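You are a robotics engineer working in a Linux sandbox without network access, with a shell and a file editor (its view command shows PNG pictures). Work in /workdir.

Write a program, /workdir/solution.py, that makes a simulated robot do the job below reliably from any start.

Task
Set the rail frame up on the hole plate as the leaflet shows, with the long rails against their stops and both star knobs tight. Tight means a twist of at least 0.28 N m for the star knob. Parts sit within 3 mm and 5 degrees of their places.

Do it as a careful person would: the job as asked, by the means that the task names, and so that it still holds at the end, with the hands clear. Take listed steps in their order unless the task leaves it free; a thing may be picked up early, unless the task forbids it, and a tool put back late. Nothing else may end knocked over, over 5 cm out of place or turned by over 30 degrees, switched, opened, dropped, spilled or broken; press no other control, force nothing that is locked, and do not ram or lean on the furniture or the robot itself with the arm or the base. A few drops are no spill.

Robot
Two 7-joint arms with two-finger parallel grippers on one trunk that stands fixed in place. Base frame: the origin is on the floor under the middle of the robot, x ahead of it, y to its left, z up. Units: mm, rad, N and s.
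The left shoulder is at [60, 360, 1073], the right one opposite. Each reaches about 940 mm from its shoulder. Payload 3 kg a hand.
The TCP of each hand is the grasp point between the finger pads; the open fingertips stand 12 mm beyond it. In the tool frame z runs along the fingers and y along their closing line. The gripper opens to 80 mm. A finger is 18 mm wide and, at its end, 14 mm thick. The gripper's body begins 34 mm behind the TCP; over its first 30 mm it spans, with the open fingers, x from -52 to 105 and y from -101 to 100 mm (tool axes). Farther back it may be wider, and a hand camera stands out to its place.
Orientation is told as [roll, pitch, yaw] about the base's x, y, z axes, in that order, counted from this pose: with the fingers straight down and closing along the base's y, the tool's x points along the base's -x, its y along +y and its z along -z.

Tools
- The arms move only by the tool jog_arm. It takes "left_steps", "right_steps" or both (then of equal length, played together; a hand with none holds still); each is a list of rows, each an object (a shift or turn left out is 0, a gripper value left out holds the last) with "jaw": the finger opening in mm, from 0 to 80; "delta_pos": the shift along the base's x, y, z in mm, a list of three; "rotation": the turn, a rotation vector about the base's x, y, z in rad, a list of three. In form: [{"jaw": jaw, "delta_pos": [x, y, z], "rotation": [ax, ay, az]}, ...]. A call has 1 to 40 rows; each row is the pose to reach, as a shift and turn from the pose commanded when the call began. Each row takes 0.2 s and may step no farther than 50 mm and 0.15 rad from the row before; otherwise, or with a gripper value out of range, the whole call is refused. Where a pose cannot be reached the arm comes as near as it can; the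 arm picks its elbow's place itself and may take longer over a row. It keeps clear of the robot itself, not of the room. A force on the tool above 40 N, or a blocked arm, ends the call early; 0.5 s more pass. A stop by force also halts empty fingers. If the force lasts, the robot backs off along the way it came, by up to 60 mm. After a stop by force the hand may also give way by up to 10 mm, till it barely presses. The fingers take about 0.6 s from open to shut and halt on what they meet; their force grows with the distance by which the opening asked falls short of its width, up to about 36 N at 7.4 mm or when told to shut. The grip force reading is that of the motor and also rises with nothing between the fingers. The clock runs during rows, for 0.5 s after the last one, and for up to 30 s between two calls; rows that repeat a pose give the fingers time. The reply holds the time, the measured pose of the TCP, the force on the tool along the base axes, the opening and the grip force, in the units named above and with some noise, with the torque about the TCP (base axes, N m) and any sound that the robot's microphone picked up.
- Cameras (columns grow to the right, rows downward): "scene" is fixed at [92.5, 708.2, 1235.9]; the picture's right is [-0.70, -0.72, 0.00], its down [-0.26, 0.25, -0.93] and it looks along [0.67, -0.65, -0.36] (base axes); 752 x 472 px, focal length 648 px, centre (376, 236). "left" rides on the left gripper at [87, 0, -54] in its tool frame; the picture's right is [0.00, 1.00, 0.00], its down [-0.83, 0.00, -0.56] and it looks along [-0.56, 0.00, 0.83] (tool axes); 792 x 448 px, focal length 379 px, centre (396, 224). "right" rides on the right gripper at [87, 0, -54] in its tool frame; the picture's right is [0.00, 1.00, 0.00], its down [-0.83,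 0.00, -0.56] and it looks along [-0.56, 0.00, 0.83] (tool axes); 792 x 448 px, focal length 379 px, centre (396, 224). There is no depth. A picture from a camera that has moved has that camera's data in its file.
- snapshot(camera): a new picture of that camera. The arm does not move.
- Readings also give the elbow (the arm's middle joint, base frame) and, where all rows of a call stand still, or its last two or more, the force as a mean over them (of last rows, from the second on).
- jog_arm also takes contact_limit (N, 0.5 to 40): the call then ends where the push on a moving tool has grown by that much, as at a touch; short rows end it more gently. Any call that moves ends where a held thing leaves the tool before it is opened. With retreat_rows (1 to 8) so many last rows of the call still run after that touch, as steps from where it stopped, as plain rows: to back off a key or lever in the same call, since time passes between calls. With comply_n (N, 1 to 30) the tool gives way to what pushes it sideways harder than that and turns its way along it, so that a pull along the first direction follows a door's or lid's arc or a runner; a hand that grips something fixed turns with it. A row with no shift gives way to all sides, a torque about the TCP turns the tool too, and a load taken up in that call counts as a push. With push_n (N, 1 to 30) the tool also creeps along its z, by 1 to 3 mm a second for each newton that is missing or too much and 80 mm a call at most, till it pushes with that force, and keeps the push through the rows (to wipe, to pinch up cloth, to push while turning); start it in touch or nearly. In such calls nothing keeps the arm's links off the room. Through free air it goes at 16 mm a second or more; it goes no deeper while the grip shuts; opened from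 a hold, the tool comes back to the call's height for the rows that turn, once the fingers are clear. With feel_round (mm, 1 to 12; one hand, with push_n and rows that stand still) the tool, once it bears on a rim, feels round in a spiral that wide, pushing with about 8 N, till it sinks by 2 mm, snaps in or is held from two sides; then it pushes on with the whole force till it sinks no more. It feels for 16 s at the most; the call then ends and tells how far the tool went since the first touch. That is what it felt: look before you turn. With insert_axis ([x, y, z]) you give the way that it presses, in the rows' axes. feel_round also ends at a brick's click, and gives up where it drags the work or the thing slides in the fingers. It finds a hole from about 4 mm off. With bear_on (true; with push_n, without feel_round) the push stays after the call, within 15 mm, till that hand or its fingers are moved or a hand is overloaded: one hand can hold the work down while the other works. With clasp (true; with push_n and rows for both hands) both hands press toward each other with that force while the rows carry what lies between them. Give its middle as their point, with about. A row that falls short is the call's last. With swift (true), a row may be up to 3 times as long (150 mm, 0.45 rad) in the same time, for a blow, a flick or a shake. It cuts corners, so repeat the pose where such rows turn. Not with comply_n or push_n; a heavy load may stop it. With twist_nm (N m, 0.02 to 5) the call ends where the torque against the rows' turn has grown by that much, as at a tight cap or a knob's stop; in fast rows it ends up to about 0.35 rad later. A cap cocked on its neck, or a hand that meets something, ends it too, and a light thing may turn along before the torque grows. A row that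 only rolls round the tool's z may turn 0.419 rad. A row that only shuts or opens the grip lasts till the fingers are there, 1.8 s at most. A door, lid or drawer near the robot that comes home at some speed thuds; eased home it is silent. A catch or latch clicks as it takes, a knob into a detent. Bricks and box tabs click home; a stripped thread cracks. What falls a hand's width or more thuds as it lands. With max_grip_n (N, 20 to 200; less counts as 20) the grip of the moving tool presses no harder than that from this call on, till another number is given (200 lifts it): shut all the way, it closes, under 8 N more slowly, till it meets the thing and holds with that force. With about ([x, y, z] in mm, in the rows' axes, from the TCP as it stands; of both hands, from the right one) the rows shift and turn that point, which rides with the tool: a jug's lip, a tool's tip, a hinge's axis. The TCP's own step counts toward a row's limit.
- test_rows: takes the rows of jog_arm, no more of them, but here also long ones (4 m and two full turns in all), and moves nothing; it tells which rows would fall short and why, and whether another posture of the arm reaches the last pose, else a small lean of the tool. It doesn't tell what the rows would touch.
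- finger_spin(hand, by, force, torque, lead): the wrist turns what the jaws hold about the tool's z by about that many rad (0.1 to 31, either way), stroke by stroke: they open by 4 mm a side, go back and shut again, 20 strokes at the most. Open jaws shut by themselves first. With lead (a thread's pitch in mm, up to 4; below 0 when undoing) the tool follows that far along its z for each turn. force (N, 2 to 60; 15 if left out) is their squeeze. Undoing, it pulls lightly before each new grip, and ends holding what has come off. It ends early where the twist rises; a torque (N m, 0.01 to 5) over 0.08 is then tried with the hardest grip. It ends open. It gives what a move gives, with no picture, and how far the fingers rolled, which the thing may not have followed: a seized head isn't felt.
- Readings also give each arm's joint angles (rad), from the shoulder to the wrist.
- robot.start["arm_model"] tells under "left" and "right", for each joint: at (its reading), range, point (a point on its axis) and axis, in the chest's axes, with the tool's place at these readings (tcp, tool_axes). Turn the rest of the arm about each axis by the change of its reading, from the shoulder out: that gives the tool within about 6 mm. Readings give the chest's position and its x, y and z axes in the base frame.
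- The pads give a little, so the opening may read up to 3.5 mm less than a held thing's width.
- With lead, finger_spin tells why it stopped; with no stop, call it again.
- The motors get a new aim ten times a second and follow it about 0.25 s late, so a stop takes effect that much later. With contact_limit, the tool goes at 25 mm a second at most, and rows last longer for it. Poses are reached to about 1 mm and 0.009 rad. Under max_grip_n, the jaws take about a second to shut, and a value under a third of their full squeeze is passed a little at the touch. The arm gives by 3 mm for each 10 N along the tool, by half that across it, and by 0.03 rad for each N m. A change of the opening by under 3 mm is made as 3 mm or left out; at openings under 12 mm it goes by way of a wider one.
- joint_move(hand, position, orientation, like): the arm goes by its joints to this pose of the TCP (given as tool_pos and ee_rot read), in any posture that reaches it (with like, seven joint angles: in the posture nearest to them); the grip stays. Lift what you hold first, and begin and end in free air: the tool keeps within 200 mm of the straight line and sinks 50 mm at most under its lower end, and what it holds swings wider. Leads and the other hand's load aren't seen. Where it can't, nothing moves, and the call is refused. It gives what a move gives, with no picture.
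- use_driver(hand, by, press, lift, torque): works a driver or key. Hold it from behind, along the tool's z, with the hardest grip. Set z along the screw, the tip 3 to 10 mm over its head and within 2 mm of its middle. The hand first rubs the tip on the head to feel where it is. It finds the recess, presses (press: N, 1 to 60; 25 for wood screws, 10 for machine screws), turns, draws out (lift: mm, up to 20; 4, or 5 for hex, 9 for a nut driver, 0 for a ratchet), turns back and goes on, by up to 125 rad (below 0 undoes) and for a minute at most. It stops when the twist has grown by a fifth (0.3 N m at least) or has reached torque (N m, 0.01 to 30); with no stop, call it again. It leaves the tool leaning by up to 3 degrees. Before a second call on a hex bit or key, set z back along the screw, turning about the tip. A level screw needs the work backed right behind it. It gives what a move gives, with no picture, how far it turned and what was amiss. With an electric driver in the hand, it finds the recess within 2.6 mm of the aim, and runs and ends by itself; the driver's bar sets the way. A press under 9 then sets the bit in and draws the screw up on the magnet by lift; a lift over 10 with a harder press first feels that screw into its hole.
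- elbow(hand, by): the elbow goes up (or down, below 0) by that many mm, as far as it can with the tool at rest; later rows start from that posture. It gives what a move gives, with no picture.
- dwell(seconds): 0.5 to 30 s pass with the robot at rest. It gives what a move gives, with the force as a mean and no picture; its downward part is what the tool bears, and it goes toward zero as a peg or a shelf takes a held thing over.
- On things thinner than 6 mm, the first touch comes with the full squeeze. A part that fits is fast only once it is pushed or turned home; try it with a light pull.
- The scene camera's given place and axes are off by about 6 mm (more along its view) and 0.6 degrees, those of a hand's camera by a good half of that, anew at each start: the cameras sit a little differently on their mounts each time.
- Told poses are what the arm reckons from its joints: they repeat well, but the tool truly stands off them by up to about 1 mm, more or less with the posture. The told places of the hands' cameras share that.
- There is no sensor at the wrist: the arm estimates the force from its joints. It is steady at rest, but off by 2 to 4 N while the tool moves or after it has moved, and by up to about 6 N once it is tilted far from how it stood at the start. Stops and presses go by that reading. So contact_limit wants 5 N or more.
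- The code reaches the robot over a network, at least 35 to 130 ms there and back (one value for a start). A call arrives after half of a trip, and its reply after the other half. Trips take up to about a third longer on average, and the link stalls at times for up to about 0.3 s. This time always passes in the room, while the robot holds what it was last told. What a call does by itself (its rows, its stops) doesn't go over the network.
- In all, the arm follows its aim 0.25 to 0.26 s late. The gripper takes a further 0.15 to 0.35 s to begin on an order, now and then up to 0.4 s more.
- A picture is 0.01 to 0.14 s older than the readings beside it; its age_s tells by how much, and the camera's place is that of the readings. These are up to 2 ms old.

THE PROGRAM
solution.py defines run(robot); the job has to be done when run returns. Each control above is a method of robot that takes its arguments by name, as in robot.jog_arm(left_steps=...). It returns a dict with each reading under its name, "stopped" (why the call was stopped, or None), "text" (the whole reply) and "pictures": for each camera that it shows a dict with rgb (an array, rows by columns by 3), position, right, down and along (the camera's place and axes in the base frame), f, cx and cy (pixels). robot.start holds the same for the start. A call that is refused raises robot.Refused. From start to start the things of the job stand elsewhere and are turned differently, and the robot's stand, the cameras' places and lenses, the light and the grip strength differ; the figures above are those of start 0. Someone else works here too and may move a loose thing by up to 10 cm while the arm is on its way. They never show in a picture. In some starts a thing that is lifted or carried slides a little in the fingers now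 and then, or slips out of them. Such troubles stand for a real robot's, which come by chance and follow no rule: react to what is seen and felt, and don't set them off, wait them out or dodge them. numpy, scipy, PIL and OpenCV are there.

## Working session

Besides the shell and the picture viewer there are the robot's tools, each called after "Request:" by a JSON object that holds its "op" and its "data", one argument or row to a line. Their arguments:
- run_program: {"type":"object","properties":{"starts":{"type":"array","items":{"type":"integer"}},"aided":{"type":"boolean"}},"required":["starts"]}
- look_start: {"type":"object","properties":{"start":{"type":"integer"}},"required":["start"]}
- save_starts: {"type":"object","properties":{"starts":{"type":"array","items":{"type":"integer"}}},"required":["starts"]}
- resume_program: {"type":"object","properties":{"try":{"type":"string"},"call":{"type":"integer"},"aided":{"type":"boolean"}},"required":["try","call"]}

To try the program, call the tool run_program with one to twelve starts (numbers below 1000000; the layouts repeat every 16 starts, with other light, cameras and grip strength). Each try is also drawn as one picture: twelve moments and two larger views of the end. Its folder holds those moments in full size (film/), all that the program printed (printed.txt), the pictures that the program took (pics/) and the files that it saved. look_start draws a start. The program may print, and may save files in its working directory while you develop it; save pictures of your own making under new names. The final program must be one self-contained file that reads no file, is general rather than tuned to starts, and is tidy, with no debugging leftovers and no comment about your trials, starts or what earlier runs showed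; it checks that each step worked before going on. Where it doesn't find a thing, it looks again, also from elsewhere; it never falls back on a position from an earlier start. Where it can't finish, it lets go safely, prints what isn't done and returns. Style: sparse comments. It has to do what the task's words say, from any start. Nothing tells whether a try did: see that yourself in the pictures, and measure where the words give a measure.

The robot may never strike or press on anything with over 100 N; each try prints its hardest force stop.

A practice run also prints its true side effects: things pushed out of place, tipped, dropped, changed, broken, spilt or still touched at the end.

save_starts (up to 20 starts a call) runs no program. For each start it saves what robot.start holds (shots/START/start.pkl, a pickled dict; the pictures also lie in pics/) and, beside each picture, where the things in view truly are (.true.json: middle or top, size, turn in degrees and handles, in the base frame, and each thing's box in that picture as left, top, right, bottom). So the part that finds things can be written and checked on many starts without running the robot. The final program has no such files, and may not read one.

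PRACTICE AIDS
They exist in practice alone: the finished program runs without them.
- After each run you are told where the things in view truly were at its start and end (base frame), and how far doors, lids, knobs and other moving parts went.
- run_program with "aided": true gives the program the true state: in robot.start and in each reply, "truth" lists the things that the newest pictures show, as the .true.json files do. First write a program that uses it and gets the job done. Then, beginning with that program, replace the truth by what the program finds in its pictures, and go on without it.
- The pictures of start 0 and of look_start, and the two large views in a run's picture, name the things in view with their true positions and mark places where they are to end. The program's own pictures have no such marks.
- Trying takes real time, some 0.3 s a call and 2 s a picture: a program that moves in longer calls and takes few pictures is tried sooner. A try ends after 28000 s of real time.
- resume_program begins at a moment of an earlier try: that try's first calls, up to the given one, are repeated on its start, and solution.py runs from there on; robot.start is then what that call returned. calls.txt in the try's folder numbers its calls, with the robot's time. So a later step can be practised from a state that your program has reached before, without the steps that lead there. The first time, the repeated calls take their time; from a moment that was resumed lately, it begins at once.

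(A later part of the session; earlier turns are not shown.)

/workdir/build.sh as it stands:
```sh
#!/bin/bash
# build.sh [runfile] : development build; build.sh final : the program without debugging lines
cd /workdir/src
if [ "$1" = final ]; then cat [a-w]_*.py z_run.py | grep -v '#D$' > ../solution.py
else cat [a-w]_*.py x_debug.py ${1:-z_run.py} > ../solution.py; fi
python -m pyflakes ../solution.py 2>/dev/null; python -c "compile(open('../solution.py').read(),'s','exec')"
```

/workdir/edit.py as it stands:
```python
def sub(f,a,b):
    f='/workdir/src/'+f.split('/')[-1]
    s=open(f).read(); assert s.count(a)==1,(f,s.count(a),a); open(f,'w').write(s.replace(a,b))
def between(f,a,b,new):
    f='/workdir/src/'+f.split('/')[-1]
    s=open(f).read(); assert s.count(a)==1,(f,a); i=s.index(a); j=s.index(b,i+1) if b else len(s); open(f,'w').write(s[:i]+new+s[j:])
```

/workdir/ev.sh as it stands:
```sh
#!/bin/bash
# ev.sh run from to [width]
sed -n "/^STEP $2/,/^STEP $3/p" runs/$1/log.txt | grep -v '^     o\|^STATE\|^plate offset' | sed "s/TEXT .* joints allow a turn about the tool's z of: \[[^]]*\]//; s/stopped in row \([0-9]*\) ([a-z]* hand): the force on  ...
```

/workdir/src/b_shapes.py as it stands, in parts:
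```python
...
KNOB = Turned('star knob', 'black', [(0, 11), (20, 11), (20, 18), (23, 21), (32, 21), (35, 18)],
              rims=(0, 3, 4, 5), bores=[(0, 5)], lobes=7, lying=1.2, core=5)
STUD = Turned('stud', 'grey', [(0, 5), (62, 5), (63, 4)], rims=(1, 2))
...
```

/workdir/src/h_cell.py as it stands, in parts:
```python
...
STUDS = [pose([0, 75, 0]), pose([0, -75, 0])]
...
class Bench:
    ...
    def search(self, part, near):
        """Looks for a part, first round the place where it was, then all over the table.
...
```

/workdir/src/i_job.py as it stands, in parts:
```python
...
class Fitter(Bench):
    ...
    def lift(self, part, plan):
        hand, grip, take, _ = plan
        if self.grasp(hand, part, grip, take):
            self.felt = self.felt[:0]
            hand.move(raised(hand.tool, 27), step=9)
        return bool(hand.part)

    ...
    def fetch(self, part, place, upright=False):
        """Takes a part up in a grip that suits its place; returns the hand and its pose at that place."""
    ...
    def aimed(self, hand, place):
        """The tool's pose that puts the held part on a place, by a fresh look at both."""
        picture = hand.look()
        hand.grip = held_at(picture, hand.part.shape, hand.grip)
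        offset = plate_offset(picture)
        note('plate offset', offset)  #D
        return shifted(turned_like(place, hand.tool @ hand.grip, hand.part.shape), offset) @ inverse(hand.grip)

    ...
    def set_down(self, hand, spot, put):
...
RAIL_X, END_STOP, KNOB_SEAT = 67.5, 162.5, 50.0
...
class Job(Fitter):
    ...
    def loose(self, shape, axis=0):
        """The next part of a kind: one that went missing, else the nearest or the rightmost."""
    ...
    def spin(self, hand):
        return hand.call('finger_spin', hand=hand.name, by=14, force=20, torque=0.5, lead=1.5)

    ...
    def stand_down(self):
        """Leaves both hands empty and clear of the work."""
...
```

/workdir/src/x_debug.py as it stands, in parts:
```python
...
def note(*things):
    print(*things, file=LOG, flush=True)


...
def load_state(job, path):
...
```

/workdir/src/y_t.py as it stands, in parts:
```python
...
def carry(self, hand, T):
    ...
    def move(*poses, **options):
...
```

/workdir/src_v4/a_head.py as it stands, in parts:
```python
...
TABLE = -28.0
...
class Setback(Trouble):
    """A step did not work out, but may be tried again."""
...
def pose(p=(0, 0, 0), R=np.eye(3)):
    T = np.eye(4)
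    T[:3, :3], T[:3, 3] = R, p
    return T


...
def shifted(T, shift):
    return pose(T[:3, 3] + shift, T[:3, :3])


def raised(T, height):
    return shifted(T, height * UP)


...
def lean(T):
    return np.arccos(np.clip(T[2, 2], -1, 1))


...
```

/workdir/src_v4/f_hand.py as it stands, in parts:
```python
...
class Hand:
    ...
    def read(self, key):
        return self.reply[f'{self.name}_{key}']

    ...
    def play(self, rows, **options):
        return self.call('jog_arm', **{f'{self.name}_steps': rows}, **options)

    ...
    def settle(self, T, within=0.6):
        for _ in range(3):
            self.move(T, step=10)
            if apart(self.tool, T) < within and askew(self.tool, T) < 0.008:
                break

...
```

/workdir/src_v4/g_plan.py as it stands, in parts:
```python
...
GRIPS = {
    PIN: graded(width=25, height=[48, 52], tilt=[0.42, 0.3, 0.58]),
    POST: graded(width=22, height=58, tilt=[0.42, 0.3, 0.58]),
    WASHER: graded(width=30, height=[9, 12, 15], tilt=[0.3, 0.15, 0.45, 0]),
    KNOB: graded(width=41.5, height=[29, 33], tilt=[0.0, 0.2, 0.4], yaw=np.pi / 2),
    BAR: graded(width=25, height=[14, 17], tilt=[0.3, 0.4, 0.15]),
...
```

```bash
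cd /workdir && python - <<'E'
import glob,re
for f in sorted(glob.glob('runs/0[12][0139]_*/log.txt')):
    L=open(f).read().split('\n')
    for i,l in enumerate(L):
        if l.startswith('knob base'):
            j=[k for k in range(i,min(i+4,len(L))) if ' fin ' in L[k]]
            p=[k for k in range(i,i-4,-1) if ' jog ' in L[k]]
            if not j or not p: continue
            a=L[p[0]];b=L[j[0]]
            za=float(re.search(r'\[([^\]]*)\] F',a)[1].split()[2]);zb=float(re.search(r'\[([^\]]*)\] F',b)[1].split()[2])
            g=re.search(r'jaw (\S+) (\S+)',a)
            t=L[j[0]+1].split('|')
            kn=[x for x in L[j[0]:j[0]+8] if x.startswith('knob [')]
            print(f[5:17],a.split()[1],'base',l.split()[-1].strip(']') or l.split()[-2],'grip',g[2],'z %.1f %.1f'%(za,zb),re.sub(r'TEXT|fingers|\s+',' ','|'.join(t[:3]))[:62].strip(),kn[0].split(']')[0].split()[-1] if kn else '')
E
```

```text
013_start197 l base 61.73 grip 40.7 z 90.3 86.7 rolled: 16.232 | strokes: 6 
013_start197 r base 61.88 grip 40.9 z 90.7 85.4 rolled: 20.769 | strokes: 7 
013_start198 l base 61.8 grip 25.1 z 90.3 87.8 rolled: 16.232 | strokes: 6 
013_start198 r base 59.44 grip 24.5 z 88.0 81.5 rolled: 20.595 | strokes: 7 
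013_start200 l base 59.35 grip 35.8 z 88.5 85.1 stops so far: 1, the hardest at 40 N |   rolled: 16.232 | s 
013_start202 l base 59.28 grip 34.1 z 88.2 84.7 rolled: 16.232 | strokes: 6 
013_start204 l base 62.12 grip 28.5 z 92.0 88.3 rolled: 16.232 | strokes: 6 
013_start204 r base 62.75 grip 28.0 z 91.3 87.4 rolled: 20.769 | strokes: 7 
019_start208 r base 59.11 grip 25.7 z 87.9 85.4 rolled: 13.998 | strokes: 5 55.72
019_start209 r base 59.22 grip 42.9 z 88.2 85.8 rolled: 13.998 | strokes: 5 55.78
019_start210 r base 59.55 grip 34.4 z 88.5 85.5 rolled: 13.998 | strokes: 5 56.27
019_start212 l base 59.16 grip 19.3 z 87.4 85.0 rolled: 13.998 | strokes: 6 55.31
019_start213 l base 62.53 grip 40.8 z 96.2 92.5 rolled: 13.998 | strokes: 6 55.99
019_start213 r base 61.66 grip 40.9 z 90.3 86.8 rolled: 13.998 | strokes: 5 56.55
019_start214 l base 58.42 grip 22.4 z 87.6 84.1 stops so far: 4, the hardest at 51 N |   rolled: 13.998 | s 55.23
019_start215 l base 58.71 grip 31.6 z 87.1 84.0 rolled: 13.998 | strokes: 6 55.41
019_start215 r base 59.43 grip 31.9 z 88.2 85.3 rolled: 13.998 | strokes: 5 55.77
019_start217 l base 59.31 grip 25.3 z 88.6 84.7 rolled: 13.998 | strokes: 6 55.65
019_start218 l base 59.2 grip 21.2 z 87.4 84.5 rolled: 13.998 | strokes: 6 55.74
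019_start218 r base 61.66 grip 21.2 z 91.2 89.2 rolled: 13.998 | strokes: 5 56.68
019_start219 l base 59.4 grip 20.9 z 87.8 85.2 stops so far: 1, the hardest at 44 N |   rolled: 13.998 | s 55.65
019_start221 l base 61.43 grip 37.0 z 90.0 88.2 rolled: 13.998 | strokes: 6 55.75
019_start223 l base 59.18 grip 22.9 z 87.8 85.3 rolled: 13.998 | strokes: 6 55.53
019_start223 r base 62.63 grip 22.9 z 91.2 89.3 rolled: 13.998 | strokes: 5 56.66
020_start320 l base 62.74 grip 44.0 z 106.2 103.5 rolled: 0.524 | strokes: 1 | stopped: the grip shut on no 60.8
020_start320 l base 58.54 grip 43.7 z 87.4 83.7 rolled: 13.998 | strokes: 6 55.59
020_start320 r base 59.13 grip 43.1 z 88.1 86.0 rolled: 13.998 | strokes: 5 55.75
020_start322 l base 59.16 grip 44.4 z 88.0 85.2 rolled: 13.998 | strokes: 6 55.6
020_start322 r base 59.51 grip 44.1 z 88.1 86.1 rolled: 13.998 | strokes: 5 55.9
020_start323 l base 63.14 grip 32.0 z 93.1 89.6 rolled: 13.998 | strokes: 6 55.73
020_start323 r base 59.1 grip 31.6 z 90.9 88.3 rolled: 13.998 | strokes: 5 55.49
020_start324 l base 58.87 grip 32.6 z 87.5 83.3 rolled: 13.998 | strokes: 6 55.53
020_start324 r base 59.38 grip 32.9 z 87.8 84.0 rolled: 13.998 | strokes: 5 55.57
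020_start325 l base 58.83 grip 43.6 z 87.0 84.6 rolled: 13.998 | strokes: 6 55.4
020_start325 r base 62.75 grip 43.6 z 91.5 87.0 rolled: 13.998 | strokes: 5 56.75
020_start326 l base 58.92 grip 38.9 z 88.0 84.9 rolled: 13.998 | strokes: 6 55.62
020_start326 r base 61.47 grip 38.7 z 90.1 88.2 rolled: 13.998 | strokes: 5 56.7
020_start327 l base 62.21 grip 43.1 z 91.5 88.3 rolled: 13.998 | strokes: 6 55.97
020_start327 r base 61.81 grip 42.9 z 92.0 88.5 rolled: 13.998 | strokes: 5 56.34
020_start328 l base 63.09 grip 31.2 z 92.1 88.9 rolled: 13.998 | strokes: 6 55.63
020_start328 r base 59.1 grip 31.2 z 87.3 84.2 rolled: 13.998 | strokes: 5 55.71
020_start329 l base 61.57 grip 38.1 z 90.8 88.7 rolled: 13.998 | strokes: 6 55.61
020_start329 r base 58.79 grip 37.8 z 87.7 83.3 rolled: 13.998 | strokes: 5 55.
020_start330 l base 62.72 grip 37.7 z 91.7 89.1 rolled: 13.998 | strokes: 6 55.32
020_start330 r base 62.1 grip 37.8 z 91.2 90.0 rolled: 13.998 | strokes: 5 57.43
020_start331 l base 59.17 grip 35.3 z 88.0 85.2 rolled: 13.998 | strokes: 6 55.79
020_start331 r base 58.62 grip 36.4 z 87.4 83.7 rolled: 13.998 | strokes: 5 55.38
021_start220 l base 58.77 grip 28.0 z 87.7 84.6 rolled: 13.998 | strokes: 6 55.44
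021_start220 r base 59.23 grip 27.6 z 88.1 85.2 rolled: 13.998 | strokes: 5 55.79
021_start222 l base 59.58 grip 40.2 z 88.8 86.0 rolled: 13.998 | strokes: 6 55.65
021_start222 r base 59.13 grip 40.0 z 88.8 86.3 rolled: 13.998 | strokes: 5 55.34
021_start225 l base 58.6 grip 22.2 z 89.7 87.2 rolled: 13.998 | strokes: 6 55.73
021_start225 r base 62.01 grip 22.5 z 91.3 94.5 rolled: 5.061 | strokes: 2 | stopped: the grip shut on no 58.36
021_start225 r base 62.7 grip 22.3 z 91.2 88.5 rolled: 5.061 | strokes: 2 | stopped: the grip shut on no 60.73
021_start226 l base 58.55 grip 40.0 z 87.3 83.9 rolled: 13.998 | strokes: 6 55.49
021_start226 r base 58.91 grip 40.0 z 92.3 89.2 rolled: 13.998 | strokes: 5 55.64
021_start227 l base 62.25 grip 38.5 z 91.1 88.9 rolled: 13.998 | strokes: 6 55.59
021_start227 r base 62.53 grip 38.6 z 91.5 87.1 rolled: 13.998 | strokes: 5 57.
021_start228 l base 62.5 grip 32.9 z 91.4 88.2 rolled: 13.998 | strokes: 6 55.83
021_start228 r base 59.45 grip 33.5 z 89.0 85.5 rolled: 13.998 | strokes: 5 55.91
021_start229 l base 59.08 grip 26.6 z 87.6 83.8 stops so far: 2, the hardest at 48 N |   rolled: 13.998 | s 55.83
021_start229 r base 61.6 grip 26.4 z 90.4 88.1 stops so far: 2, the hardest at 48 N |   rolled: 13.998 | s 56.84
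021_start230 l base 59.4 grip 40.8 z 88.3 84.9 rolled: 13.998 | strokes: 6 55.87
021_start230 r base 58.31 grip 40.9 z 87.5 85.0 rolled: 13.998 | strokes: 5 55.31
021_start231 l base 59.32 grip 29.9 z 87.7 84.5 rolled: 13.998 | strokes: 6 55.52
021_start231 r base 59.09 grip 30.3 z 88.5 85.0 rolled: 13.998 | strokes: 5 55.47
021_start232 l base 59.04 grip 39.2 z 88.0 85.2 rolled: 13.998 | strokes: 6 55.33
021_start232 r base 59.16 grip 39.2 z 87.4 85.4 rolled: 13.998 | strokes: 5 55.65
021_start237 r base 59.1 grip 40.7 z 87.9 85.2 rolled: 13.998 | strokes: 5 55.77
021_start239 l base 59.23 grip 37.2 z 88.1 85.1 rolled: 13.998 | strokes: 6 55.87
021_start239 r base 58.76 grip 36.6 z 88.6 85.5 rolled: 13.998 | strokes: 5 55.5
```

```bash
cd /workdir && grep "^STATE 18" runs/021_start225/log.txt; grep dwell runs/021_start225/calls.txt | tail -5; cat > src/y_k.py <<'E'


def run(robot):
    job = Job(robot)
    load_state(job, '/workdir/runs/021_start225/state_18.pkl')
    stud = STUDS[1]
    part, place = job.loose(KNOB), raised(stud, STUD.height)
    spot = pose([-182, -10, TABLE])
    plan = job.plan(part, part.pose, spot, [g for g in GRIPS[KNOB] if g.tool[2, 2] < -0.999])
    job.lift(part, plan)
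    job.set_down(plan[0], spot, plan[3])
    hand, put = job.fetch(part, place, upright=True)
    job.carry(hand, raised(put, 12))
    for d in [(0, 0), (1, 0), (-1, 0), (0, 1), (0, -1), (2, 0), (-2, 0), (0, 2), (0, -2), (2, 2), (-2, -2), (0, 0)]:
        tool = shifted(job.aimed(hand, place), [*d, 0])
        hand.settle(raised(tool, 3))
        hand.move(raised(tool, -7), step=1, contact_limit=6)
        a = (hand.tool @ hand.grip)[:3, 3]
        t0 = hand.reply['clock']
        if a[2] > 60.5:
            hand.play([{}] * 2, push_n=8, feel_round=3)
            print(d, a, '->', (hand.tool @ hand.grip)[:3, 3], round(hand.reply['clock'] - t0), hand.reply['stopped'], hand.read('wrist_force'))
        else:
            print(d, a)
        hand.move(raised(tool, 12), step=4)
    job.stand_down()
E
./build.sh y_k.py
```

```text
STATE 18 1235.8
557 997.3 s dwell
597 1235.8 s dwell
607 1256.0 s dwell
972 2285.9 s dwell
981 2320.6 s dwell
```

Request:
{"op": "resume_program", "data": {
  "try": "021_start225",
  "call": 597,
  "aided": true
}}

```text
start 225: the program ran to its end; ended at 1457 s after 90 calls; force stops 0; side effects: none; picture: runs/022_start225/film.png
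truly, at the start (base frame, mm): stop pin middle [726.0, 283.0, 775.0], turned -84.0 degrees; stop pin middle [731.0, 233.0, 775.0], turned -84.0 degrees; stop pin middle [776.0, 288.0, 775.0], turned -84.0 degrees; stop pin middle [781.0, 238.0, 775.0], turned -84.0 degrees; stop pin middle [825.0, 293.0, 775.0], turned -84.0 degrees; stop pin middle [831.0, 244.0, 775.0], turned -84.0 degrees; earth post middle [881.0, 249.0, 778.0], turned -84.0 degrees; long frame rail middle [622.0, 153.0, 755.0], turned -89.0 degrees; short frame rail middle [676.0, -299.0, 755.0], turned -2.0 degrees; clamp bar middle [810.0, -372.0, 756.0], turned 3.0 degrees; thrust washer middle [675.0, -379.0, 754.0], turned -87.0 degrees; long frame rail middle [584.0, -207.0, 755.0], turned -93.0 degrees; short frame rail middle [853.0, -250.0, 755.0], turned -13.0 degrees; clamp bar middle [813.0, -427.0, 756.0], turned 3.0 degrees; thrust washer middle [678.0, -434.0, 754.0], turned -87.0 degrees; star knob middle [611.0, 372.0, 757.0], turned -54.0 degrees
truly, at the end (base frame, mm): stop pin middle [880.0, 105.0, 777.0], turned -94.0 degrees; long frame rail middle [712.0, -20.0, 783.0], turned -90.0 degrees; clamp bar middle [780.0, 55.0, 804.0], turned 0.0 degrees; star knob middle [599.0, -30.0, 757.0], turned -103.0 degrees; bar rest middle [772.0, -403.0, 748.0], turned -86.0 degrees
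(0, 0) [ -1.12 -75.52  58.46]
(1, 0) [  0.82 -74.02  62.65] -> [ -1.5  -75.54  58.55] 8 stopped in row 2 (right hand): it sank and bears again, or is held from two sides; the commanded pose is now the measured one [0.9, 1.2, 1.8]
(-1, 0) [ -1.2 -75.2  58.6]
(0, 1) [ -1.08 -75.31  58.23]
(0, -1) [ -1.02 -75.63  58.72]
(2, 0) [  1.79 -75.22  62.53] -> [ -1.2  -75.58  58.53] 8 stopped in row 2 (right hand): it sank and bears again, or is held from two sides; the commanded pose is now the measured one [-0.8, -0.6, 1.6]
(-2, 0) [ -1.23 -75.81  58.75]
(0, 2) [  0.13 -72.82  62.42] -> [ -1.15 -75.51  58.22] 7 stopped in row 2 (right hand): it sank and bears again, or is held from two sides; the commanded pose is now the measured one [-0.9, 0.1, 1.7]
(0, -2) [ -0.81 -76.11  61.7 ] -> [ -0.34 -75.51  57.92] 18 None [2.4, 1.1, 12.0]
(2, 2) [  1.43 -72.95  62.4 ] -> [ -0.98 -75.4   58.4 ] 8 stopped in row 2 (right hand): it sank and bears again, or is held from two sides; the commanded pose is now the measured one [0.5, 1.1, 0.8]
(-2, -2) [ -1.93 -76.87  62.4 ] -> [ -1.29 -75.38  58.41] 5 stopped in row 2 (right hand): it sank and bears again, or is held from two sides; the commanded pose is now the measured one [0.1, -0.1, 2.9]
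(0, 0) [ -0.5  -75.32  61.31] -> [ -0.32 -75.33  58.22] 17 None [1.8, 2.1, 9.4]
```

```bash
cd /workdir && python - <<'E'
from edit import *
between('i_job.py', "        tool = self.aimed(hand, place)\n        if lean(tool) < np.pi", "    def spin(self, hand):", '''        for _ in range(3):
            tool = self.aimed(hand, place)
            if lean(tool) < np.pi - 0.05 or hand.grip[2, 3] > KNOB.height + 1:
                raise Setback('the star knob has slid in the fingers')
            hand.settle(raised(tool, 3))
            hand.move(raised(tool, -7), step=1, contact_limit=6)
            note('knob touch', (hand.tool @ hand.grip)[:3, 3])  #D
            if hand.tool[2, 3] > tool[2, 3] - 2.7:
                hand.play([{}] * 2, push_n=8, feel_round=3)
            note('knob base', (hand.tool @ hand.grip)[:3, 3])  #D
            if hand.tool[2, 3] < tool[2, 3] - 2.7:
                hand.part, part.pose, part.place = None, hand.tool @ hand.grip, raised(stud, KNOB_SEAT)
                self.spin(hand)
                return part
            hand.move(raised(tool, 12), step=4)
        raise Setback('the star knob does not go over its stud')

''')
E
for r in "237 left.star right.star" "229 earth left.short" "227 left.short right.short" "227 right.washer long.rails.still"; do set -- $r; echo "=== $r"; ./ev.sh 021_start$1 $2 $3 190 | grep -v " jog " | grep -v "^refind.*True" | sed 's/np.float64//g' | head -${N:-22}; done
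```

```text
=== 237 left.star right.star
STEP left star knob 817
DROP star knob [-10.76 105.03 105.77]
 TRUTH star knob [-12. 116. 17.] -138.0 tilt 67
SETBACK DROP star knob
examine star knob [-11.54 102.17 -5. ] -> [-10.18 100.42 9.52] axis [-0.09 0.91 0.41] [(0.27), (0.58)] [True, True, True] False True
examine star knob [-10.63 101.96 -5. ] -> [-9.33 99.89 9.76] axis [-0.14 0.91 0.4 ] [(0.27), (0.59)] [True, True, True] False True
examine star knob [-20.6 107.97 3.74] -> [ -9.35 100. 9.3 ] axis [-0.14 0.91 0.4 ] [(0.27), (0.58)] [True, True, True] False True
examine star knob [-8.56 97.88 -5. ] -> [-9.2 99.96 9.15] axis [-0.14 0.91 0.4 ] [(0.37), (0.64)] [True, True, True] False True
SETBACK there is no way to grip the star knob
examine star knob [-10.3 102.33 -5. ] -> [ -9.33 100.08 9.71] axis [-0.14 0.91 0.39] [(0.26), (0.57)] [True, True, True] False True
examine star knob [-19.77 107.69 27.06] -> [ -9.34 105.28 29.04] axis [ 0.15 -0.94 -0.3 ] [(0.27), (0.36)] [False, True, True] True True
examine star knob [-8.58 97.89 -5. ] -> [-9.23 99.99 9.4 ] axis [-0.14 0.91 0.4 ] [(0.38), (0.62)] [True, True, True] False True
examine star knob [-13.19 122.09 -23.96] -> [-9.21 99.77 9.39] axis [-0.14 0.91 0.4 ] [(0.29), (0.53)] [True, True, True] False True
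examine star knob [-12.81 125.65 -1.08] -> [-10.02 107.49 18.47] axis [ 0.1 -0.97 -0.22] [(0.3), (0.39)] [True, True, True] True True
examine star knob [-28.28 115.33 -25.3 ] -> [-9.34 99.74 9.21] axis [-0.14 0.91 0.4 ] [(0.26), (0.53)] [True, True, True] False True
examine star knob [ -52.82 -301.62 -5. ] -> [ -48.02 -289.26 4.33] axis [-0.19 -0.76 0.63] [(0.14), 0.0] [False, True, True] False False
SETBACK there is no way to grip the star knob
examine star knob [-10.47 102.68 -5. ] -> [ -9.25 100.1 10.17] axis [-0.14 0.91 0.4 ] [(0.24), (0.57)] [True, True, True] False True
examine star knob [-8.61 97.66 -5. ] -> [ -9.3 100.05 9.49] axis [-0.14 0.91 0.4 ] [(0.38), (0.62)] [True, True, True] False True
examine star knob [-12.28 125.06 -1.82] -> [-12.96 125.03 -7.15] axis [-0. -0. 1.] [(0.27), (0.26)] [True, True, True] False True
examine star knob [-10.4 122.41 -25.05] -> [-15.49 123.23 -14.85] axis [0.13 0.02 0.99] [(0.31), (0.27)] [True, True, True] False True
examine star knob [-27.85 107.33 0.47] -> [-9.2 99.98 10.26] axis [-0.14 0.91 0.4 ] [(0.31), (0.58)] [True, True, True] False True
=== 229 earth left.short
STEP earth post 301
DROP earth post [ 71.45 252.36 92.23]
 TRUTH earth post [ 98. 241. -15.] -107.0 tilt 93
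SETBACK DROP earth post
examine earth post [ 98.34 242.56 -32. ] -> [ 65.69 248.13 -12.77] axis [ 0.98 -0.2 -0.1 ] [(0.27), (0.49)] [True, True, True] False True
nudge earth post [-18.55 -7.48 -0. ] [ 0.52 0.21 -0.83]
refind earth post [ 65.69 248.13 -12.77] [0. 0. 0.] 0.0 False
examine earth post [ 97.74 242.38 -32. ] -> [ 65.95 248.02 -11.87] axis [ 0.98 -0.2 -0.09] [(0.25), (0.5)] [True, True, True] False True
examine earth post [ 98.3 245.45 -32. ] -> [ 65.65 247.93 -12.21] axis [ 0.98 -0.2 -0.09] [(0.23), (0.49)] [True, True, True] False True
nudge earth post [-31.73 -4.14 -0. ] [ 0.56 0.07 -0.83]
refind earth post [ 65.95 248.02 -11.87] [0. 0. 0.] 0.0 False
examine earth post [ 67.87 241.05 -32. ] -> [ 36.16 248.82 -12.22] axis [ 0.96 -0.25 -0.08] [(0.27), (0.54)] [True, True, True] False True
nudge earth post [-18.6 -7.36 -0. ] [ 0.32 0.13 -0.94]
examine earth post [ 51.94 237.94 -32. ] -> [ 22.45 250.84 -12.63] axis [ 0.91 -0.41 -0.08] [(0.21), (0.44)] [True, True, True] False True
 | stops so far: 1, the hardest at 48 N | stopped in row 3 (left hand): the force on the tool passed its limit at 48 N (the readings are from after the stop); the commanded pose is now the m
examine earth post [ 52.49 238.62 -32. ] -> [ 22.39 251.13 -13.3 ] axis [ 0.91 -0.41 -0.09] [(0.28), (0.44)] [True, True, True] False True
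examine earth post [ 34.67 243.29 0.45] -> [ 22.7 250.8 -13.45] axis [ 0.91 -0.4 -0.05] [(0.21), (0.56)] [True, True, True] False True
 | stops so far: 2, the hardest at 48 N | stopped in row 2 (left hand): the force on the tool passed its limit at 41 N (the readings are from after the stop); the commanded pose is now the m
 | stops so far: 2, the hardest at 48 N | TOUCH3
examine earth post [ 52.55 238.81 -32. ] -> [ 22.58 251.06 -12.42] axis [ 0.91 -0.41 -0.08] [(0.26), (0.45)] [True, True, True] False True
examine earth post [ 55.09 241.89 -32. ] -> [ 22.51 251.37 -12.11] axis [ 0.9 -0.42 -0.09] [(0.24), (0.46)] [True, True, True] False True
examine earth post [-132.48 109.83 -32. ] -> [-153.36 129.61 21.49] axis [ 0.98 -0.11 -0.15] [(0.15), (0.21)] [True, True, True] True True
=== 227 left.short right.short
STEP left short rail 446
DROP short rail [ -64.17 -120.2 106.28]
 TRUTH long frame rail [-194. 215. -13.] -93.0 tilt 0
 TRUTH short frame rail [ -84. -171. 20.] -13.0 tilt 90
 TRUTH long frame rail [-188. -200. -13.] -91.0 tilt 0
 TRUTH short frame rail [ 47. -295. -13.] -9.0 tilt 0
SETBACK DROP short rail
examine short rail [ -82.42 -175.14 -18.9 ] -> [ -83. -170.57 -2.02] axis [ 0. -0. 1.] [(0.24)] [True, True, True] False True
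examine short rail [ -82.39 -175.25 -19.28] -> [ -83.11 -170.5 -2.21] axis [ 0. -0. 1.] [(0.22)] [True, True, True] False True
examine short rail [-169.97 -90.85 -3.3 ] -> [-186.53 -83.75 -28.25] axis [0. 0. 1.] [(0.4)] [True, True, True] True True
examine short rail [-194.47 -109.77 47.64] -> [-196.49 -108.09 32.3 ] axis [ 1. -0.02 -0.03] [(0.51)] [True, True, True] False False
examine short rail [-196.53 -219.24 46.5 ] -> [-197.95 -227.63 34.6 ] axis [ 1. -0.01 -0.04] [(0.63)] [True, True, True] False False
examine short rail [-195.1 -139.68 47.15] -> [-196.42 -128.1 34.67] axis [ 1. -0.02 -0.03] [(0.58)] [True, True, True] False False
examine short rail [-147.51 -82.21 -28.35] -> [-147.54 -80.55 -29.26] axis [0. 0. 1.] [(0.36)] [True, False, True] False True
examine short rail [-146.49 -82.44 -26.6 ] -> [-147.49 -80.56 -29.18] axis [0. 0. 1.] [(0.38)] [True, False, True] False True
examine short rail [-133.4 -78.72 -0.94] -> [-125.94 -80.23 1.05] axis [-0.47 0.09 0.88] [(0.27)] [True, False, True] False True
examine short rail [109.36 9.19 49.8 ] -> [110.93 10.56 40.04] axis [ 0.98 -0.11 0.14] [(0.49)] [True, True, True] False False
examine short rail [120.52 21.79 50.38] -> [121.99 24.08 33.69] axis [ 0.94 -0.27 0.19] [(0.38)] [True, False, False] False False
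examine short rail [ 149.04 -151.58 0.36] -> [ 148.17 -151.08 6.93] axis [-0. 0. 1.] [(0.28)] [True, False, False] False True
examine short rail [-194.49 -75.6 46.33] -> [-198.47 -78.52 38.1 ] axis [ 0.98 -0.01 -0.2 ] [(0.44)] [True, True, True] False False
examine short rail [-237.93 -95.62 -4.27] -> [-238.37 -96.14 -13.8 ] axis [ 0.99 -0.01 -0.12] [(0.67)] [True, True, True] True True
examine short rail [-239.85 -186.96 -6.27] -> [-239.47 -189.67 -10.79] axis [ 0.99 -0.01 -0.12] [(0.7)] [True, True, True] True True
=== 227 right.washer long.rails.still
STEP right washer 1827
DROP washer [ -2.16 -84.03 90.81]
 TRUTH thrust washer [ 0. 75. 40.] -47.0 tilt 7
 TRUTH thrust washer [ -17. -167. 15.] -131.0 tilt 90
SETBACK DROP washer
examine washer [167.76 8.33 31.37] -> [179.3 21.65 15.34] axis [-0.99 0.16 0. ] [(0.32), (0.32)] [True, True, True] False True
examine washer [ -13.06 -157.48 30.39] -> [ -14.04 -169. 15.65] axis [-0.75 0.66 -0. ] [(0.26), (0.5)] [True, True, True] False True
examine washer [161.73 16.01 29.9 ] -> [175.54 18.59 -12.98] axis [ 0.79 0.62 -0. ] [(0.31), (0.34)] [True, True, True] True True
SETBACK there is no way to grip the washer
examine washer [ 160.7 -114.96 28.46] -> [ 155.15 -113.37 15.06] axis [ 0.99 -0.11 0. ] [(0.27), (0.31)] [True, True, True] False True
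examine washer [ 2.95 -214.27 -17.97] -> [ 0.48 -212.93 -30.2 ] axis [-0.05 0.29 0.96] [(0.36), (0.3)] [True, True, True] True True
examine washer [ 1.1 -212. -25.64] -> [ 3.03 -210.67 -29.01] axis [-0.39 0.03 0.92] [(0.36), (0.3)] [True, True, True] True True
examine washer [161.71 15.55 30.14] -> [164.63 16.68 15.89] axis [ 0.1 -0.09 0.99] [(0.33), (0.32)] [True, True, True] False True
examine washer [-158.15 -219.03 28.56] -> [-181.16 -178.07 -12.76] axis [-0.35 0.94 0. ] [(0.23), (0.28)] [True, True, True] True True
examine washer [-61.52 -65.1 0.49] -> [-61.93 -67.94 -1.83] axis [0.08 0.42 0.9 ] [(0.31), (0.25)] [True, False, False] False True
examine washer [-60.63 400.14 -17.9 ] -> [-69.8 413.82 -31.97] axis [ 0.09 -0.09 0.99] [(0.37), (0.29)] [True, True, True] True True
examine washer [137.33 405.01 -0.71] -> [141.22 423.24 -16.67] axis [ 0.13 -0.04 0.99] [(0.34), (0.22)] [True, True, True] True True
examine washer [-45.86 -42.84 29.48] -> [-37.77 -61.58 15.15] axis [-0.33 0.95 0. ] [(0.19), (0.25)] [True, False, True] True True
examine washer [ 0.98 218.91 0.78] -> [ -1.36 215.71 -0.73] axis [-0.13 0.35 0.93] [(0.27), (0.27)] [True, True, True] False True
examine washer [ -2.16 212.7 -25.72] -> [ -2.67 217.24 -24.88] axis [ 0.09 -0.5 0.86] [(0.36), (0.3)] [True, True, True] False True
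refind washer [ -3.61 215.06 -24.91] [-0.94 -2.17 -0.03] 0.13 False
examine washer [-61.75 -63.87 -0.76] -> [-61.29 -61.75 -2.66] axis [-0.04 -0.56 0.82] [(0.33), (0.24)] [True, False, True] True True
```

```bash
cd /workdir && ls && cat build.sh && wc -l src/*.py && ./build.sh && wc -l solution.py
```

```text
base.py
build.sh
dev.py
e1.py
e2.py
edit.py
ev.sh
geo.py
montage.py
pics
runs
sheet.py
shots
solution.py
src
src_v1
src_v2
src_v3
src_v4
start0
t_bias.py
t_cal.py
t_carry.py
t_case.py
t_det.py
t_det2.py
t_dim.py
t_drops.py
t_edge.py
t_hand.py
t_held.py
t_held2.py
t_leaf.py
t_leaf2.py
t_list.py
t_long.py
t_mc.py
t_meet.py
t_moved.py
t_mv.py
t_patch.py
t_plan.py
t_plan2.py
t_plan3.py
t_plate.py
t_rack.py
t_shape.py
t_shape2.py
t_slips.py
t_survey.py
t_tip.py
t_tumb.py
t_wash.py
t_why.py
tmp
#!/bin/bash
# build.sh [runfile] : development build; build.sh final : the program without debugging lines
cd /workdir/src
if [ "$1" = final ]; then cat [a-w]_*.py z_run.py | grep -v '#D$' > ../solution.py
else cat [a-w]_*.py x_debug.py ${1:-z_run.py} > ../solution.py; fi
python -m pyflakes ../solution.py 2>/dev/null; python -c "compile(open('../solution.py').read(),'s','exec')"
  102 src/a_head.py
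  163 src/b_shapes.py
   83 src/c_picture.py
  108 src/d_plate.py
  270 src/e_fit.py
  175 src/f_hand.py
  115 src/g_plan.py
  220 src/h_cell.py
  532 src/i_job.py
   57 src/x_debug.py
   42 src/y_drop.py
   26 src/y_k.py
   27 src/y_r4.py
   48 src/y_t.py
   15 src/z_run.py
 1983 total
1840 solution.py
```

```bash
cd /workdir && cat src/a_head.py src/b_shapes.py src/c_picture.py
```

```text
"""Sets the rail frame up on the hole plate, in the order of the leaflet.

Both hand cameras are calibrated on the plate's hole grid. Every part is found by fitting its
outline to a picture, is measured again in the fingers, and is checked after it is let go.
Poses are 4 x 4 matrices in mm, counted from the middle of the plate's top: x away from the
robot, y to its left. A part's origin is the middle of its underside.
"""
import contextlib
import itertools

import cv2
import numpy as np
from scipy.optimize import least_squares
from scipy.spatial.transform import Rotation

UP = np.array([0.0, 0.0, 1.0])
QUARTER = np.pi / 2
TABLE = -28.0
FINGERS_DOWN = np.diag([-1.0, 1.0, -1.0])


class Trouble(Exception):
    """The job cannot go on."""


class Setback(Trouble):
    """A step did not work out, but may be tried again."""


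# ---------------------------------------------------------------- poses

def turn(x=0.0, y=0.0, z=0.0):
    return Rotation.from_rotvec([x, y, z]).as_matrix()


def rotvec(R):
    return Rotation.from_matrix(R).as_rotvec()


def pose(p=(0, 0, 0), R=np.eye(3)):
    T = np.eye(4)
    T[:3, :3], T[:3, 3] = R, p
    return T


def inverse(T):
    return pose(-T[:3, :3].T @ T[:3, 3], T[:3, :3].T)


def apply(T, points):
    return np.asarray(points, float) @ T[:3, :3].T + T[:3, 3]


def shifted(T, shift):
    return pose(T[:3, 3] + shift, T[:3, :3])


def raised(T, height):
    return shifted(T, height * UP)


def spun(T, angle):
    return T @ pose(R=turn(z=angle))


def drawn_back(T, distance):
    return T @ pose([0, 0, -distance])


def moved_in(frame, change, T):
    return frame @ change @ inverse(frame) @ T


def heading(T):
    return np.arctan2(T[1, 0], T[0, 0])


def apart(A, B):
    return np.linalg.norm(A[:2, 3] - B[:2, 3])


def askew(A, B):
    return np.linalg.norm(rotvec(A[:3, :3] @ B[:3, :3].T))


def lean(T):
    return np.arccos(np.clip(T[2, 2], -1, 1))


def wrap(angle, period=2 * np.pi):
    return (angle + period / 2) % period - period / 2


def unit(v):
    return v / (np.linalg.norm(v, axis=-1, keepdims=True) + 1e-12)


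def aim(yaw, tilt):
    """Tool axes: `yaw` is where the camera stands from the fingers, `tilt` raises that side."""
    return turn(z=yaw) @ turn(y=-tilt) @ turn(z=np.pi) @ FINGERS_DOWN


# ---------------------------------------------------------------- shapes

def circle(radius, z=0.0, count=56):
    a = np.linspace(0, 2 * np.pi, count, endpoint=False)
    return np.c_[radius * np.cos(a), radius * np.sin(a), np.full(count, float(z))]


def lattice(xs, ys, zs):
    return np.stack(np.meshgrid(xs, ys, zs, indexing='ij'), -1).reshape(-1, 3).astype(float)


def line(a, b, group, spacing=3.0):
    count = max(2, int(np.linalg.norm(np.subtract(b, a)) / spacing))
    along = unit(np.subtract(b, a, dtype=float))
    return np.c_[np.linspace(a, b, count + 2)[1:-1], np.tile([*along, group], (count, 1))]


def box_points(low, high, spacing):
    return lattice(*(np.linspace(a, b, int((b - a) / spacing) + 2) for a, b in zip(low, high)))


def loop(points, group=None):
    quarters = 4 * np.arange(len(points)) // len(points)
    along = unit(np.roll(points, -1, 0) - np.roll(points, 1, 0))
    return np.c_[points, along, quarters if group is None else np.full(len(points), group)]


class Shape:
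    """A kind of part. `edges` has rows of a point, a direction and the side that it belongs to.

    `core` is the height of the middle of a strong colour that it shows however it has fallen.
    """
    MARCH = np.cumsum(np.linspace(0.9, 4.0, 22))
    rounded = core = None

    def hides(self, points, eye):
        along = points[:, None] + unit(eye - points)[:, None] * self.MARCH[:, None]
        return (self.depth(along) > 0.12).any(1)

    def outline(self, eye):
        rows = np.vstack([self.edges, *self.flanks(eye)])
        points = rows[:, :3]
        faint = (points[:, 2] == self.rounded) & (self.depth(points + 3 * unit(points - eye)) > 0.3)
        return rows[~self.hides(points, eye) & ~faint]

    def flanks(self, eye):
        return []

    def on_side(self):
        """The pose in which it lies fallen over on a level at height 0."""
        T = pose(R=turn(*self.tumble))
        return raised(T, -apply(T, self.cloud)[:, 2].min())


class Turned(Shape):
    LOBE_DEPTH = 2.8

    def __init__(self, name, colour, profile, rims, bores=(), lobes=0, rounded=None, lying=QUARTER, core=None):
        self.name, self.colour, self.lobes, self.rounded, self.core = name, colour, lobes, rounded, core
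        self.tumble = (0, lying)
        self.z, self.r = np.array(profile, float).T
        self.height = self.z[-1]
        self.length = self.width = 2 * self.r.max()
        self.period = 2 * np.pi / lobes if lobes else 0.0
        self.edges = np.vstack([loop(self.rim(*profile[i])) for i in rims]
                               + [loop(circle(r, z, 28), 4) for z, r in bores])
        self.skin = np.vstack([circle(0.7 * r, z, 12) for z, r in profile[rims[0]:]])
        between = [(z, np.interp(z, self.z, self.r)) for z in np.arange(7, self.height - 3, 7)]
        self.cloud = np.vstack([circle(r, z, 16) for z, r in profile + between] + [self.height * UP])

    def lobed(self, radius):
        return (radius > 15) * bool(self.lobes)

    def rim(self, z, radius):
        points = circle(radius, z, 84 if self.lobes else 56)
        wave = np.sin(self.lobes / 2 * np.arctan2(points[:, 1], points[:, 0])) ** 2
        points[:, :2] *= 1 - self.lobed(radius) * self.LOBE_DEPTH / radius * wave[:, None]
        return points

    def depth(self, points):
        z = points[..., 2]
        radius = np.interp(z, self.z, self.r)
        inward = radius - self.LOBE_DEPTH * self.lobed(radius) - np.hypot(points[..., 0], points[..., 1])
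        return np.minimum(inward, np.minimum(z, self.height - z))

    def flanks(self, eye):
        lines, away = [], np.hypot(*eye[:2])
        for z0, z1, r, r1 in zip(self.z, self.z[1:], self.r, self.r[1:]):
            if r == r1 < away and z1 - z0 > 5 and not self.lobed(r):
                for a in np.arctan2(eye[1], eye[0]) + np.arccos(r / away) * np.array([-1, 1]):
                    ends = ([r * np.cos(a), r * np.sin(a), z] for z in (z0, z1))
                    lines.append(line(*ends, a // (np.pi / 2) % 4, 1.5))
        return lines


class Block(Shape):
    def __init__(self, name, colour, length, width, height, hole=0.0, bevel=0.0):
        self.name, self.colour, self.period = name, colour, np.pi
        self.length, self.width, self.height = length, width, height
        self.tumble = (QUARTER, 0)
        self.half = np.array([length, width - 2 * bevel, height]) / 2
        corners = np.array([[1, 1], [-1, 1], [-1, -1], [1, -1]]) * self.half[:2]
        lines = [loop(circle(hole / 2, height, 28), 4)] if hole else []
        for side, (a, b) in enumerate(zip(corners, np.roll(corners, 1, 0))):
            spacing = max(2.0, np.linalg.norm(a - b) / 50)
            lines += [line([*a, height], [*b, height], side, spacing),
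                      line([*a, 0], [*b, 0], side, 3 * spacing), line([*a, 0], [*a, height], side, 7.0)]
        self.edges = np.vstack(lines)
        self.skin = lattice(np.linspace(-0.45, 0.45, 30) * length, np.array([-0.3, 0.3]) * width, height)
        sides = (np.linspace(-n / 2, n / 2, int(n / 9) + 2) for n in (length, width))
        self.cloud = lattice(*sides, [0, height])

    def depth(self, points):
        return (self.half - np.abs(points - self.half * UP)).min(-1)


SHANK = [(0, 6.85), (1.1, 7.85), (20, 7.85)]
PIN = Turned('stop pin', 'blue', SHANK + [(20, 12.5), (53, 12.5), (58, 10)], rims=(3, 4, 5, 1), rounded=53,
             core=39)
POST = Turned('earth post', 'orange', SHANK + [(20, 13), (28, 13), (28, 8), (54, 8), (54, 11), (62, 11), (64, 9)],
              rims=(3, 4, 7, 8, 9, 1), lying=1.63, core=32)
WASHER = Turned('washer', 'grey', [(0, 14.5), (0.5, 15), (7.3, 15), (8, 14.5)], rims=(1, 3), bores=[(0, 6), (8, 6)])
KNOB = Turned('star knob', 'black', [(0, 11), (20, 11), (20, 18), (23, 21), (32, 21), (35, 18)],
              rims=(0, 3, 4, 5), bores=[(0, 5)], lobes=7, lying=1.2, core=5)
STUD = Turned('stud', 'grey', [(0, 5), (62, 5), (63, 4)], rims=(1, 2))
SHORT_RAIL = Block('short rail', 'bright', 93, 40, 30, hole=11, bevel=0.6)
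LONG_RAIL = Block('long rail', 'bright', 324, 40, 30, bevel=0.6)
BAR = Block('clamp bar', 'orange', 160, 25, 12, hole=11)
RACK = Block('pin rack', None, 194, 94, 26)
PLATE = Block('plate', None, 250, 400, 28)
LEAFLET = Block('leaflet', None, 450, 320, 60)
PEGS = (PIN, POST)


def turned_like(place, T, shape):
    """A place, turned about the part's own upright as nearly like T as its shape allows."""
    twist = heading(inverse(place) @ T)
    return spun(place, twist - wrap(twist, np.pi) if isinstance(shape, Block) else twist)


class Part:
    """`pose` is where it lies, if known; `place` is where it was set; `lost` is where it went missing."""

    def __init__(self, shape, where=None):
        self.shape, self.pose = shape, where
        self.place = self.lost = None
        self.confirmed = False
        self.finds = []

    def share_inside(self, other):
        skin = self.shape.skin
        points = np.c_[skin[:, :2], np.minimum(np.maximum(skin[:, 2], skin[:, 2].min() + 3), self.shape.height - 3)]
        return np.mean(other.shape.depth(apply(inverse(other.pose) @ self.pose, points)) > 2)

    def clashes(self, other):
        if other.shape is self.shape and apart(other.pose, self.pose) < 0.7 * self.shape.width:
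            return True
        return other.shape is not STUD and max(self.share_inside(other), other.share_inside(self)) > 0.2

    def lose(self, near):
        self.pose, self.place, self.lost = None, None, near


# ---------------------------------------------------------------- pictures

CAMERA_ON_TOOL = pose([86.5, 0, -52.8], turn(y=-0.5972) @ turn(z=np.pi / 2))


def finger_boxes(jaw):
    """The two fingers as boxes (low corner, high corner) in the tool frame."""
    half = jaw / 2
    boxes = [([-10, half, -13], [10, half + 14.5, 12]), ([-10.5, half + 2, -36], [10.5, half + 27, -14])]
    return boxes + [([lo[0], -hi[1], lo[2]], [hi[0], -lo[1], hi[2]]) for lo, hi in boxes]


def sample(image, uv):
    flat = np.asarray(uv, np.float32).reshape(-1, 2)
    padded = np.pad(flat, ((0, -len(flat) % 1024 or 1024), (0, 0))).reshape(-1, 1024, 2)
    values = cv2.remap(image, padded, None, cv2.INTER_LINEAR, borderMode=cv2.BORDER_REPLICATE)
    tail = image.shape[2:]
    return values.reshape(-1, *tail)[:len(flat)].reshape(*np.shape(uv)[:-1], *tail)


def edge_tensor(tone):
    gx, gy = (cv2.Sobel(tone, cv2.CV_32F, *order, scale=0.125) for order in ((1, 0), (0, 1)))
    return np.dstack([(gx * gx).sum(2), (gx * gy).sum(2), (gy * gy).sum(2)])


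def edge_strength(tensor, nx, ny):
    """Colour step across the normal (nx, ny), less half of that along the edge."""
    xx, xy, yy = np.moveaxis(tensor, -1, 0)
    across = np.maximum(nx * nx * xx + 2 * nx * ny * xy + ny * ny * yy, 0)
    return np.maximum(np.sqrt(across) - 0.5 * np.sqrt(np.maximum(xx + yy - across, 0)), 0)


class Picture:
    def __init__(self, raw, jaw, mount=np.zeros(6), frame=np.eye(4)):
        self.raw = raw  #D
        self.jaw = jaw
        self.f, self.centre = raw['f'], np.array([raw['cx'], raw['cy']])
        self.size = np.array(raw['rgb'].shape[1::-1])
        axes = np.stack([raw['right'], raw['down'], raw['along']], 1)
        self.told = inverse(frame) @ pose(raw['position'], Rotation.from_matrix(axes).as_matrix())
        self.tool = self.told @ inverse(CAMERA_ON_TOOL)
        self.rgb = cv2.GaussianBlur(raw['rgb'].astype(np.float32), (0, 0), 0.8)
        r, g, b = np.moveaxis(np.log(self.rgb + 20), -1, 0)
        chroma = cv2.GaussianBlur(np.dstack([r - g, b - g]), (0, 0), 0.7)
        self.tone = np.dstack([(r + g + b) / 3, 1.5 * chroma])
        self.tensor, self.linear = edge_tensor(self.tone), edge_tensor(self.rgb)
        self.grain = np.sqrt(np.median(self.tensor[..., 0] + self.tensor[..., 2]))
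        self.correct(mount)
        self.unhidden = np.ones(self.rgb.shape[:2], np.float32)
        for box in finger_boxes(jaw):
            corners = self.project(apply(self.tool, lattice(*zip(*box))))
            cv2.fillConvexPoly(self.unhidden, cv2.convexHull(np.rint(corners).astype(np.int32)), 0.0)
        self.unhidden = cv2.erode(self.unhidden, np.ones((7, 7), np.uint8))

    def correct(self, mount):
        self.camera = self.told @ pose(mount[:3], turn(*mount[3:]))
        self.eye = self.camera[:3, 3]

    def project(self, points):
        q = (points - self.eye) @ self.camera[:3, :3]
        return self.centre + self.f * q[..., :2] / np.maximum(q[..., 2:], 1.0)

    def on_level(self, uv, z):
        rays = np.c_[(uv - self.centre) / self.f, np.ones(len(uv))] @ self.camera[:3, :3].T
        return self.eye + rays * (z - self.eye[2]) / rays[:, 2:]

    def clearness(self, strength):
        return strength ** 2 / (strength ** 2 + (0.006 + self.grain) ** 2)

    def shows(self, points, border=4):
        """Which points lie in the picture and not behind a finger."""
        uv = self.project(points)
        seen = ((uv > border) & (uv < self.size - 1 - border)).all(-1)
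        to_tool = inverse(self.tool)
        eye = apply(to_tool, self.eye)
        step = 1 / (apply(to_tool, points) - eye + 1e-9)
        for lo, hi in finger_boxes(self.jaw):
            a, b = (np.array(lo) - 0.8 - eye) * step, (np.array(hi) + 0.8 - eye) * step
            enter, leave = np.minimum(a, b).max(-1), np.maximum(a, b).min(-1)
            seen &= (enter > leave) | (enter > 1)
        return seen
```

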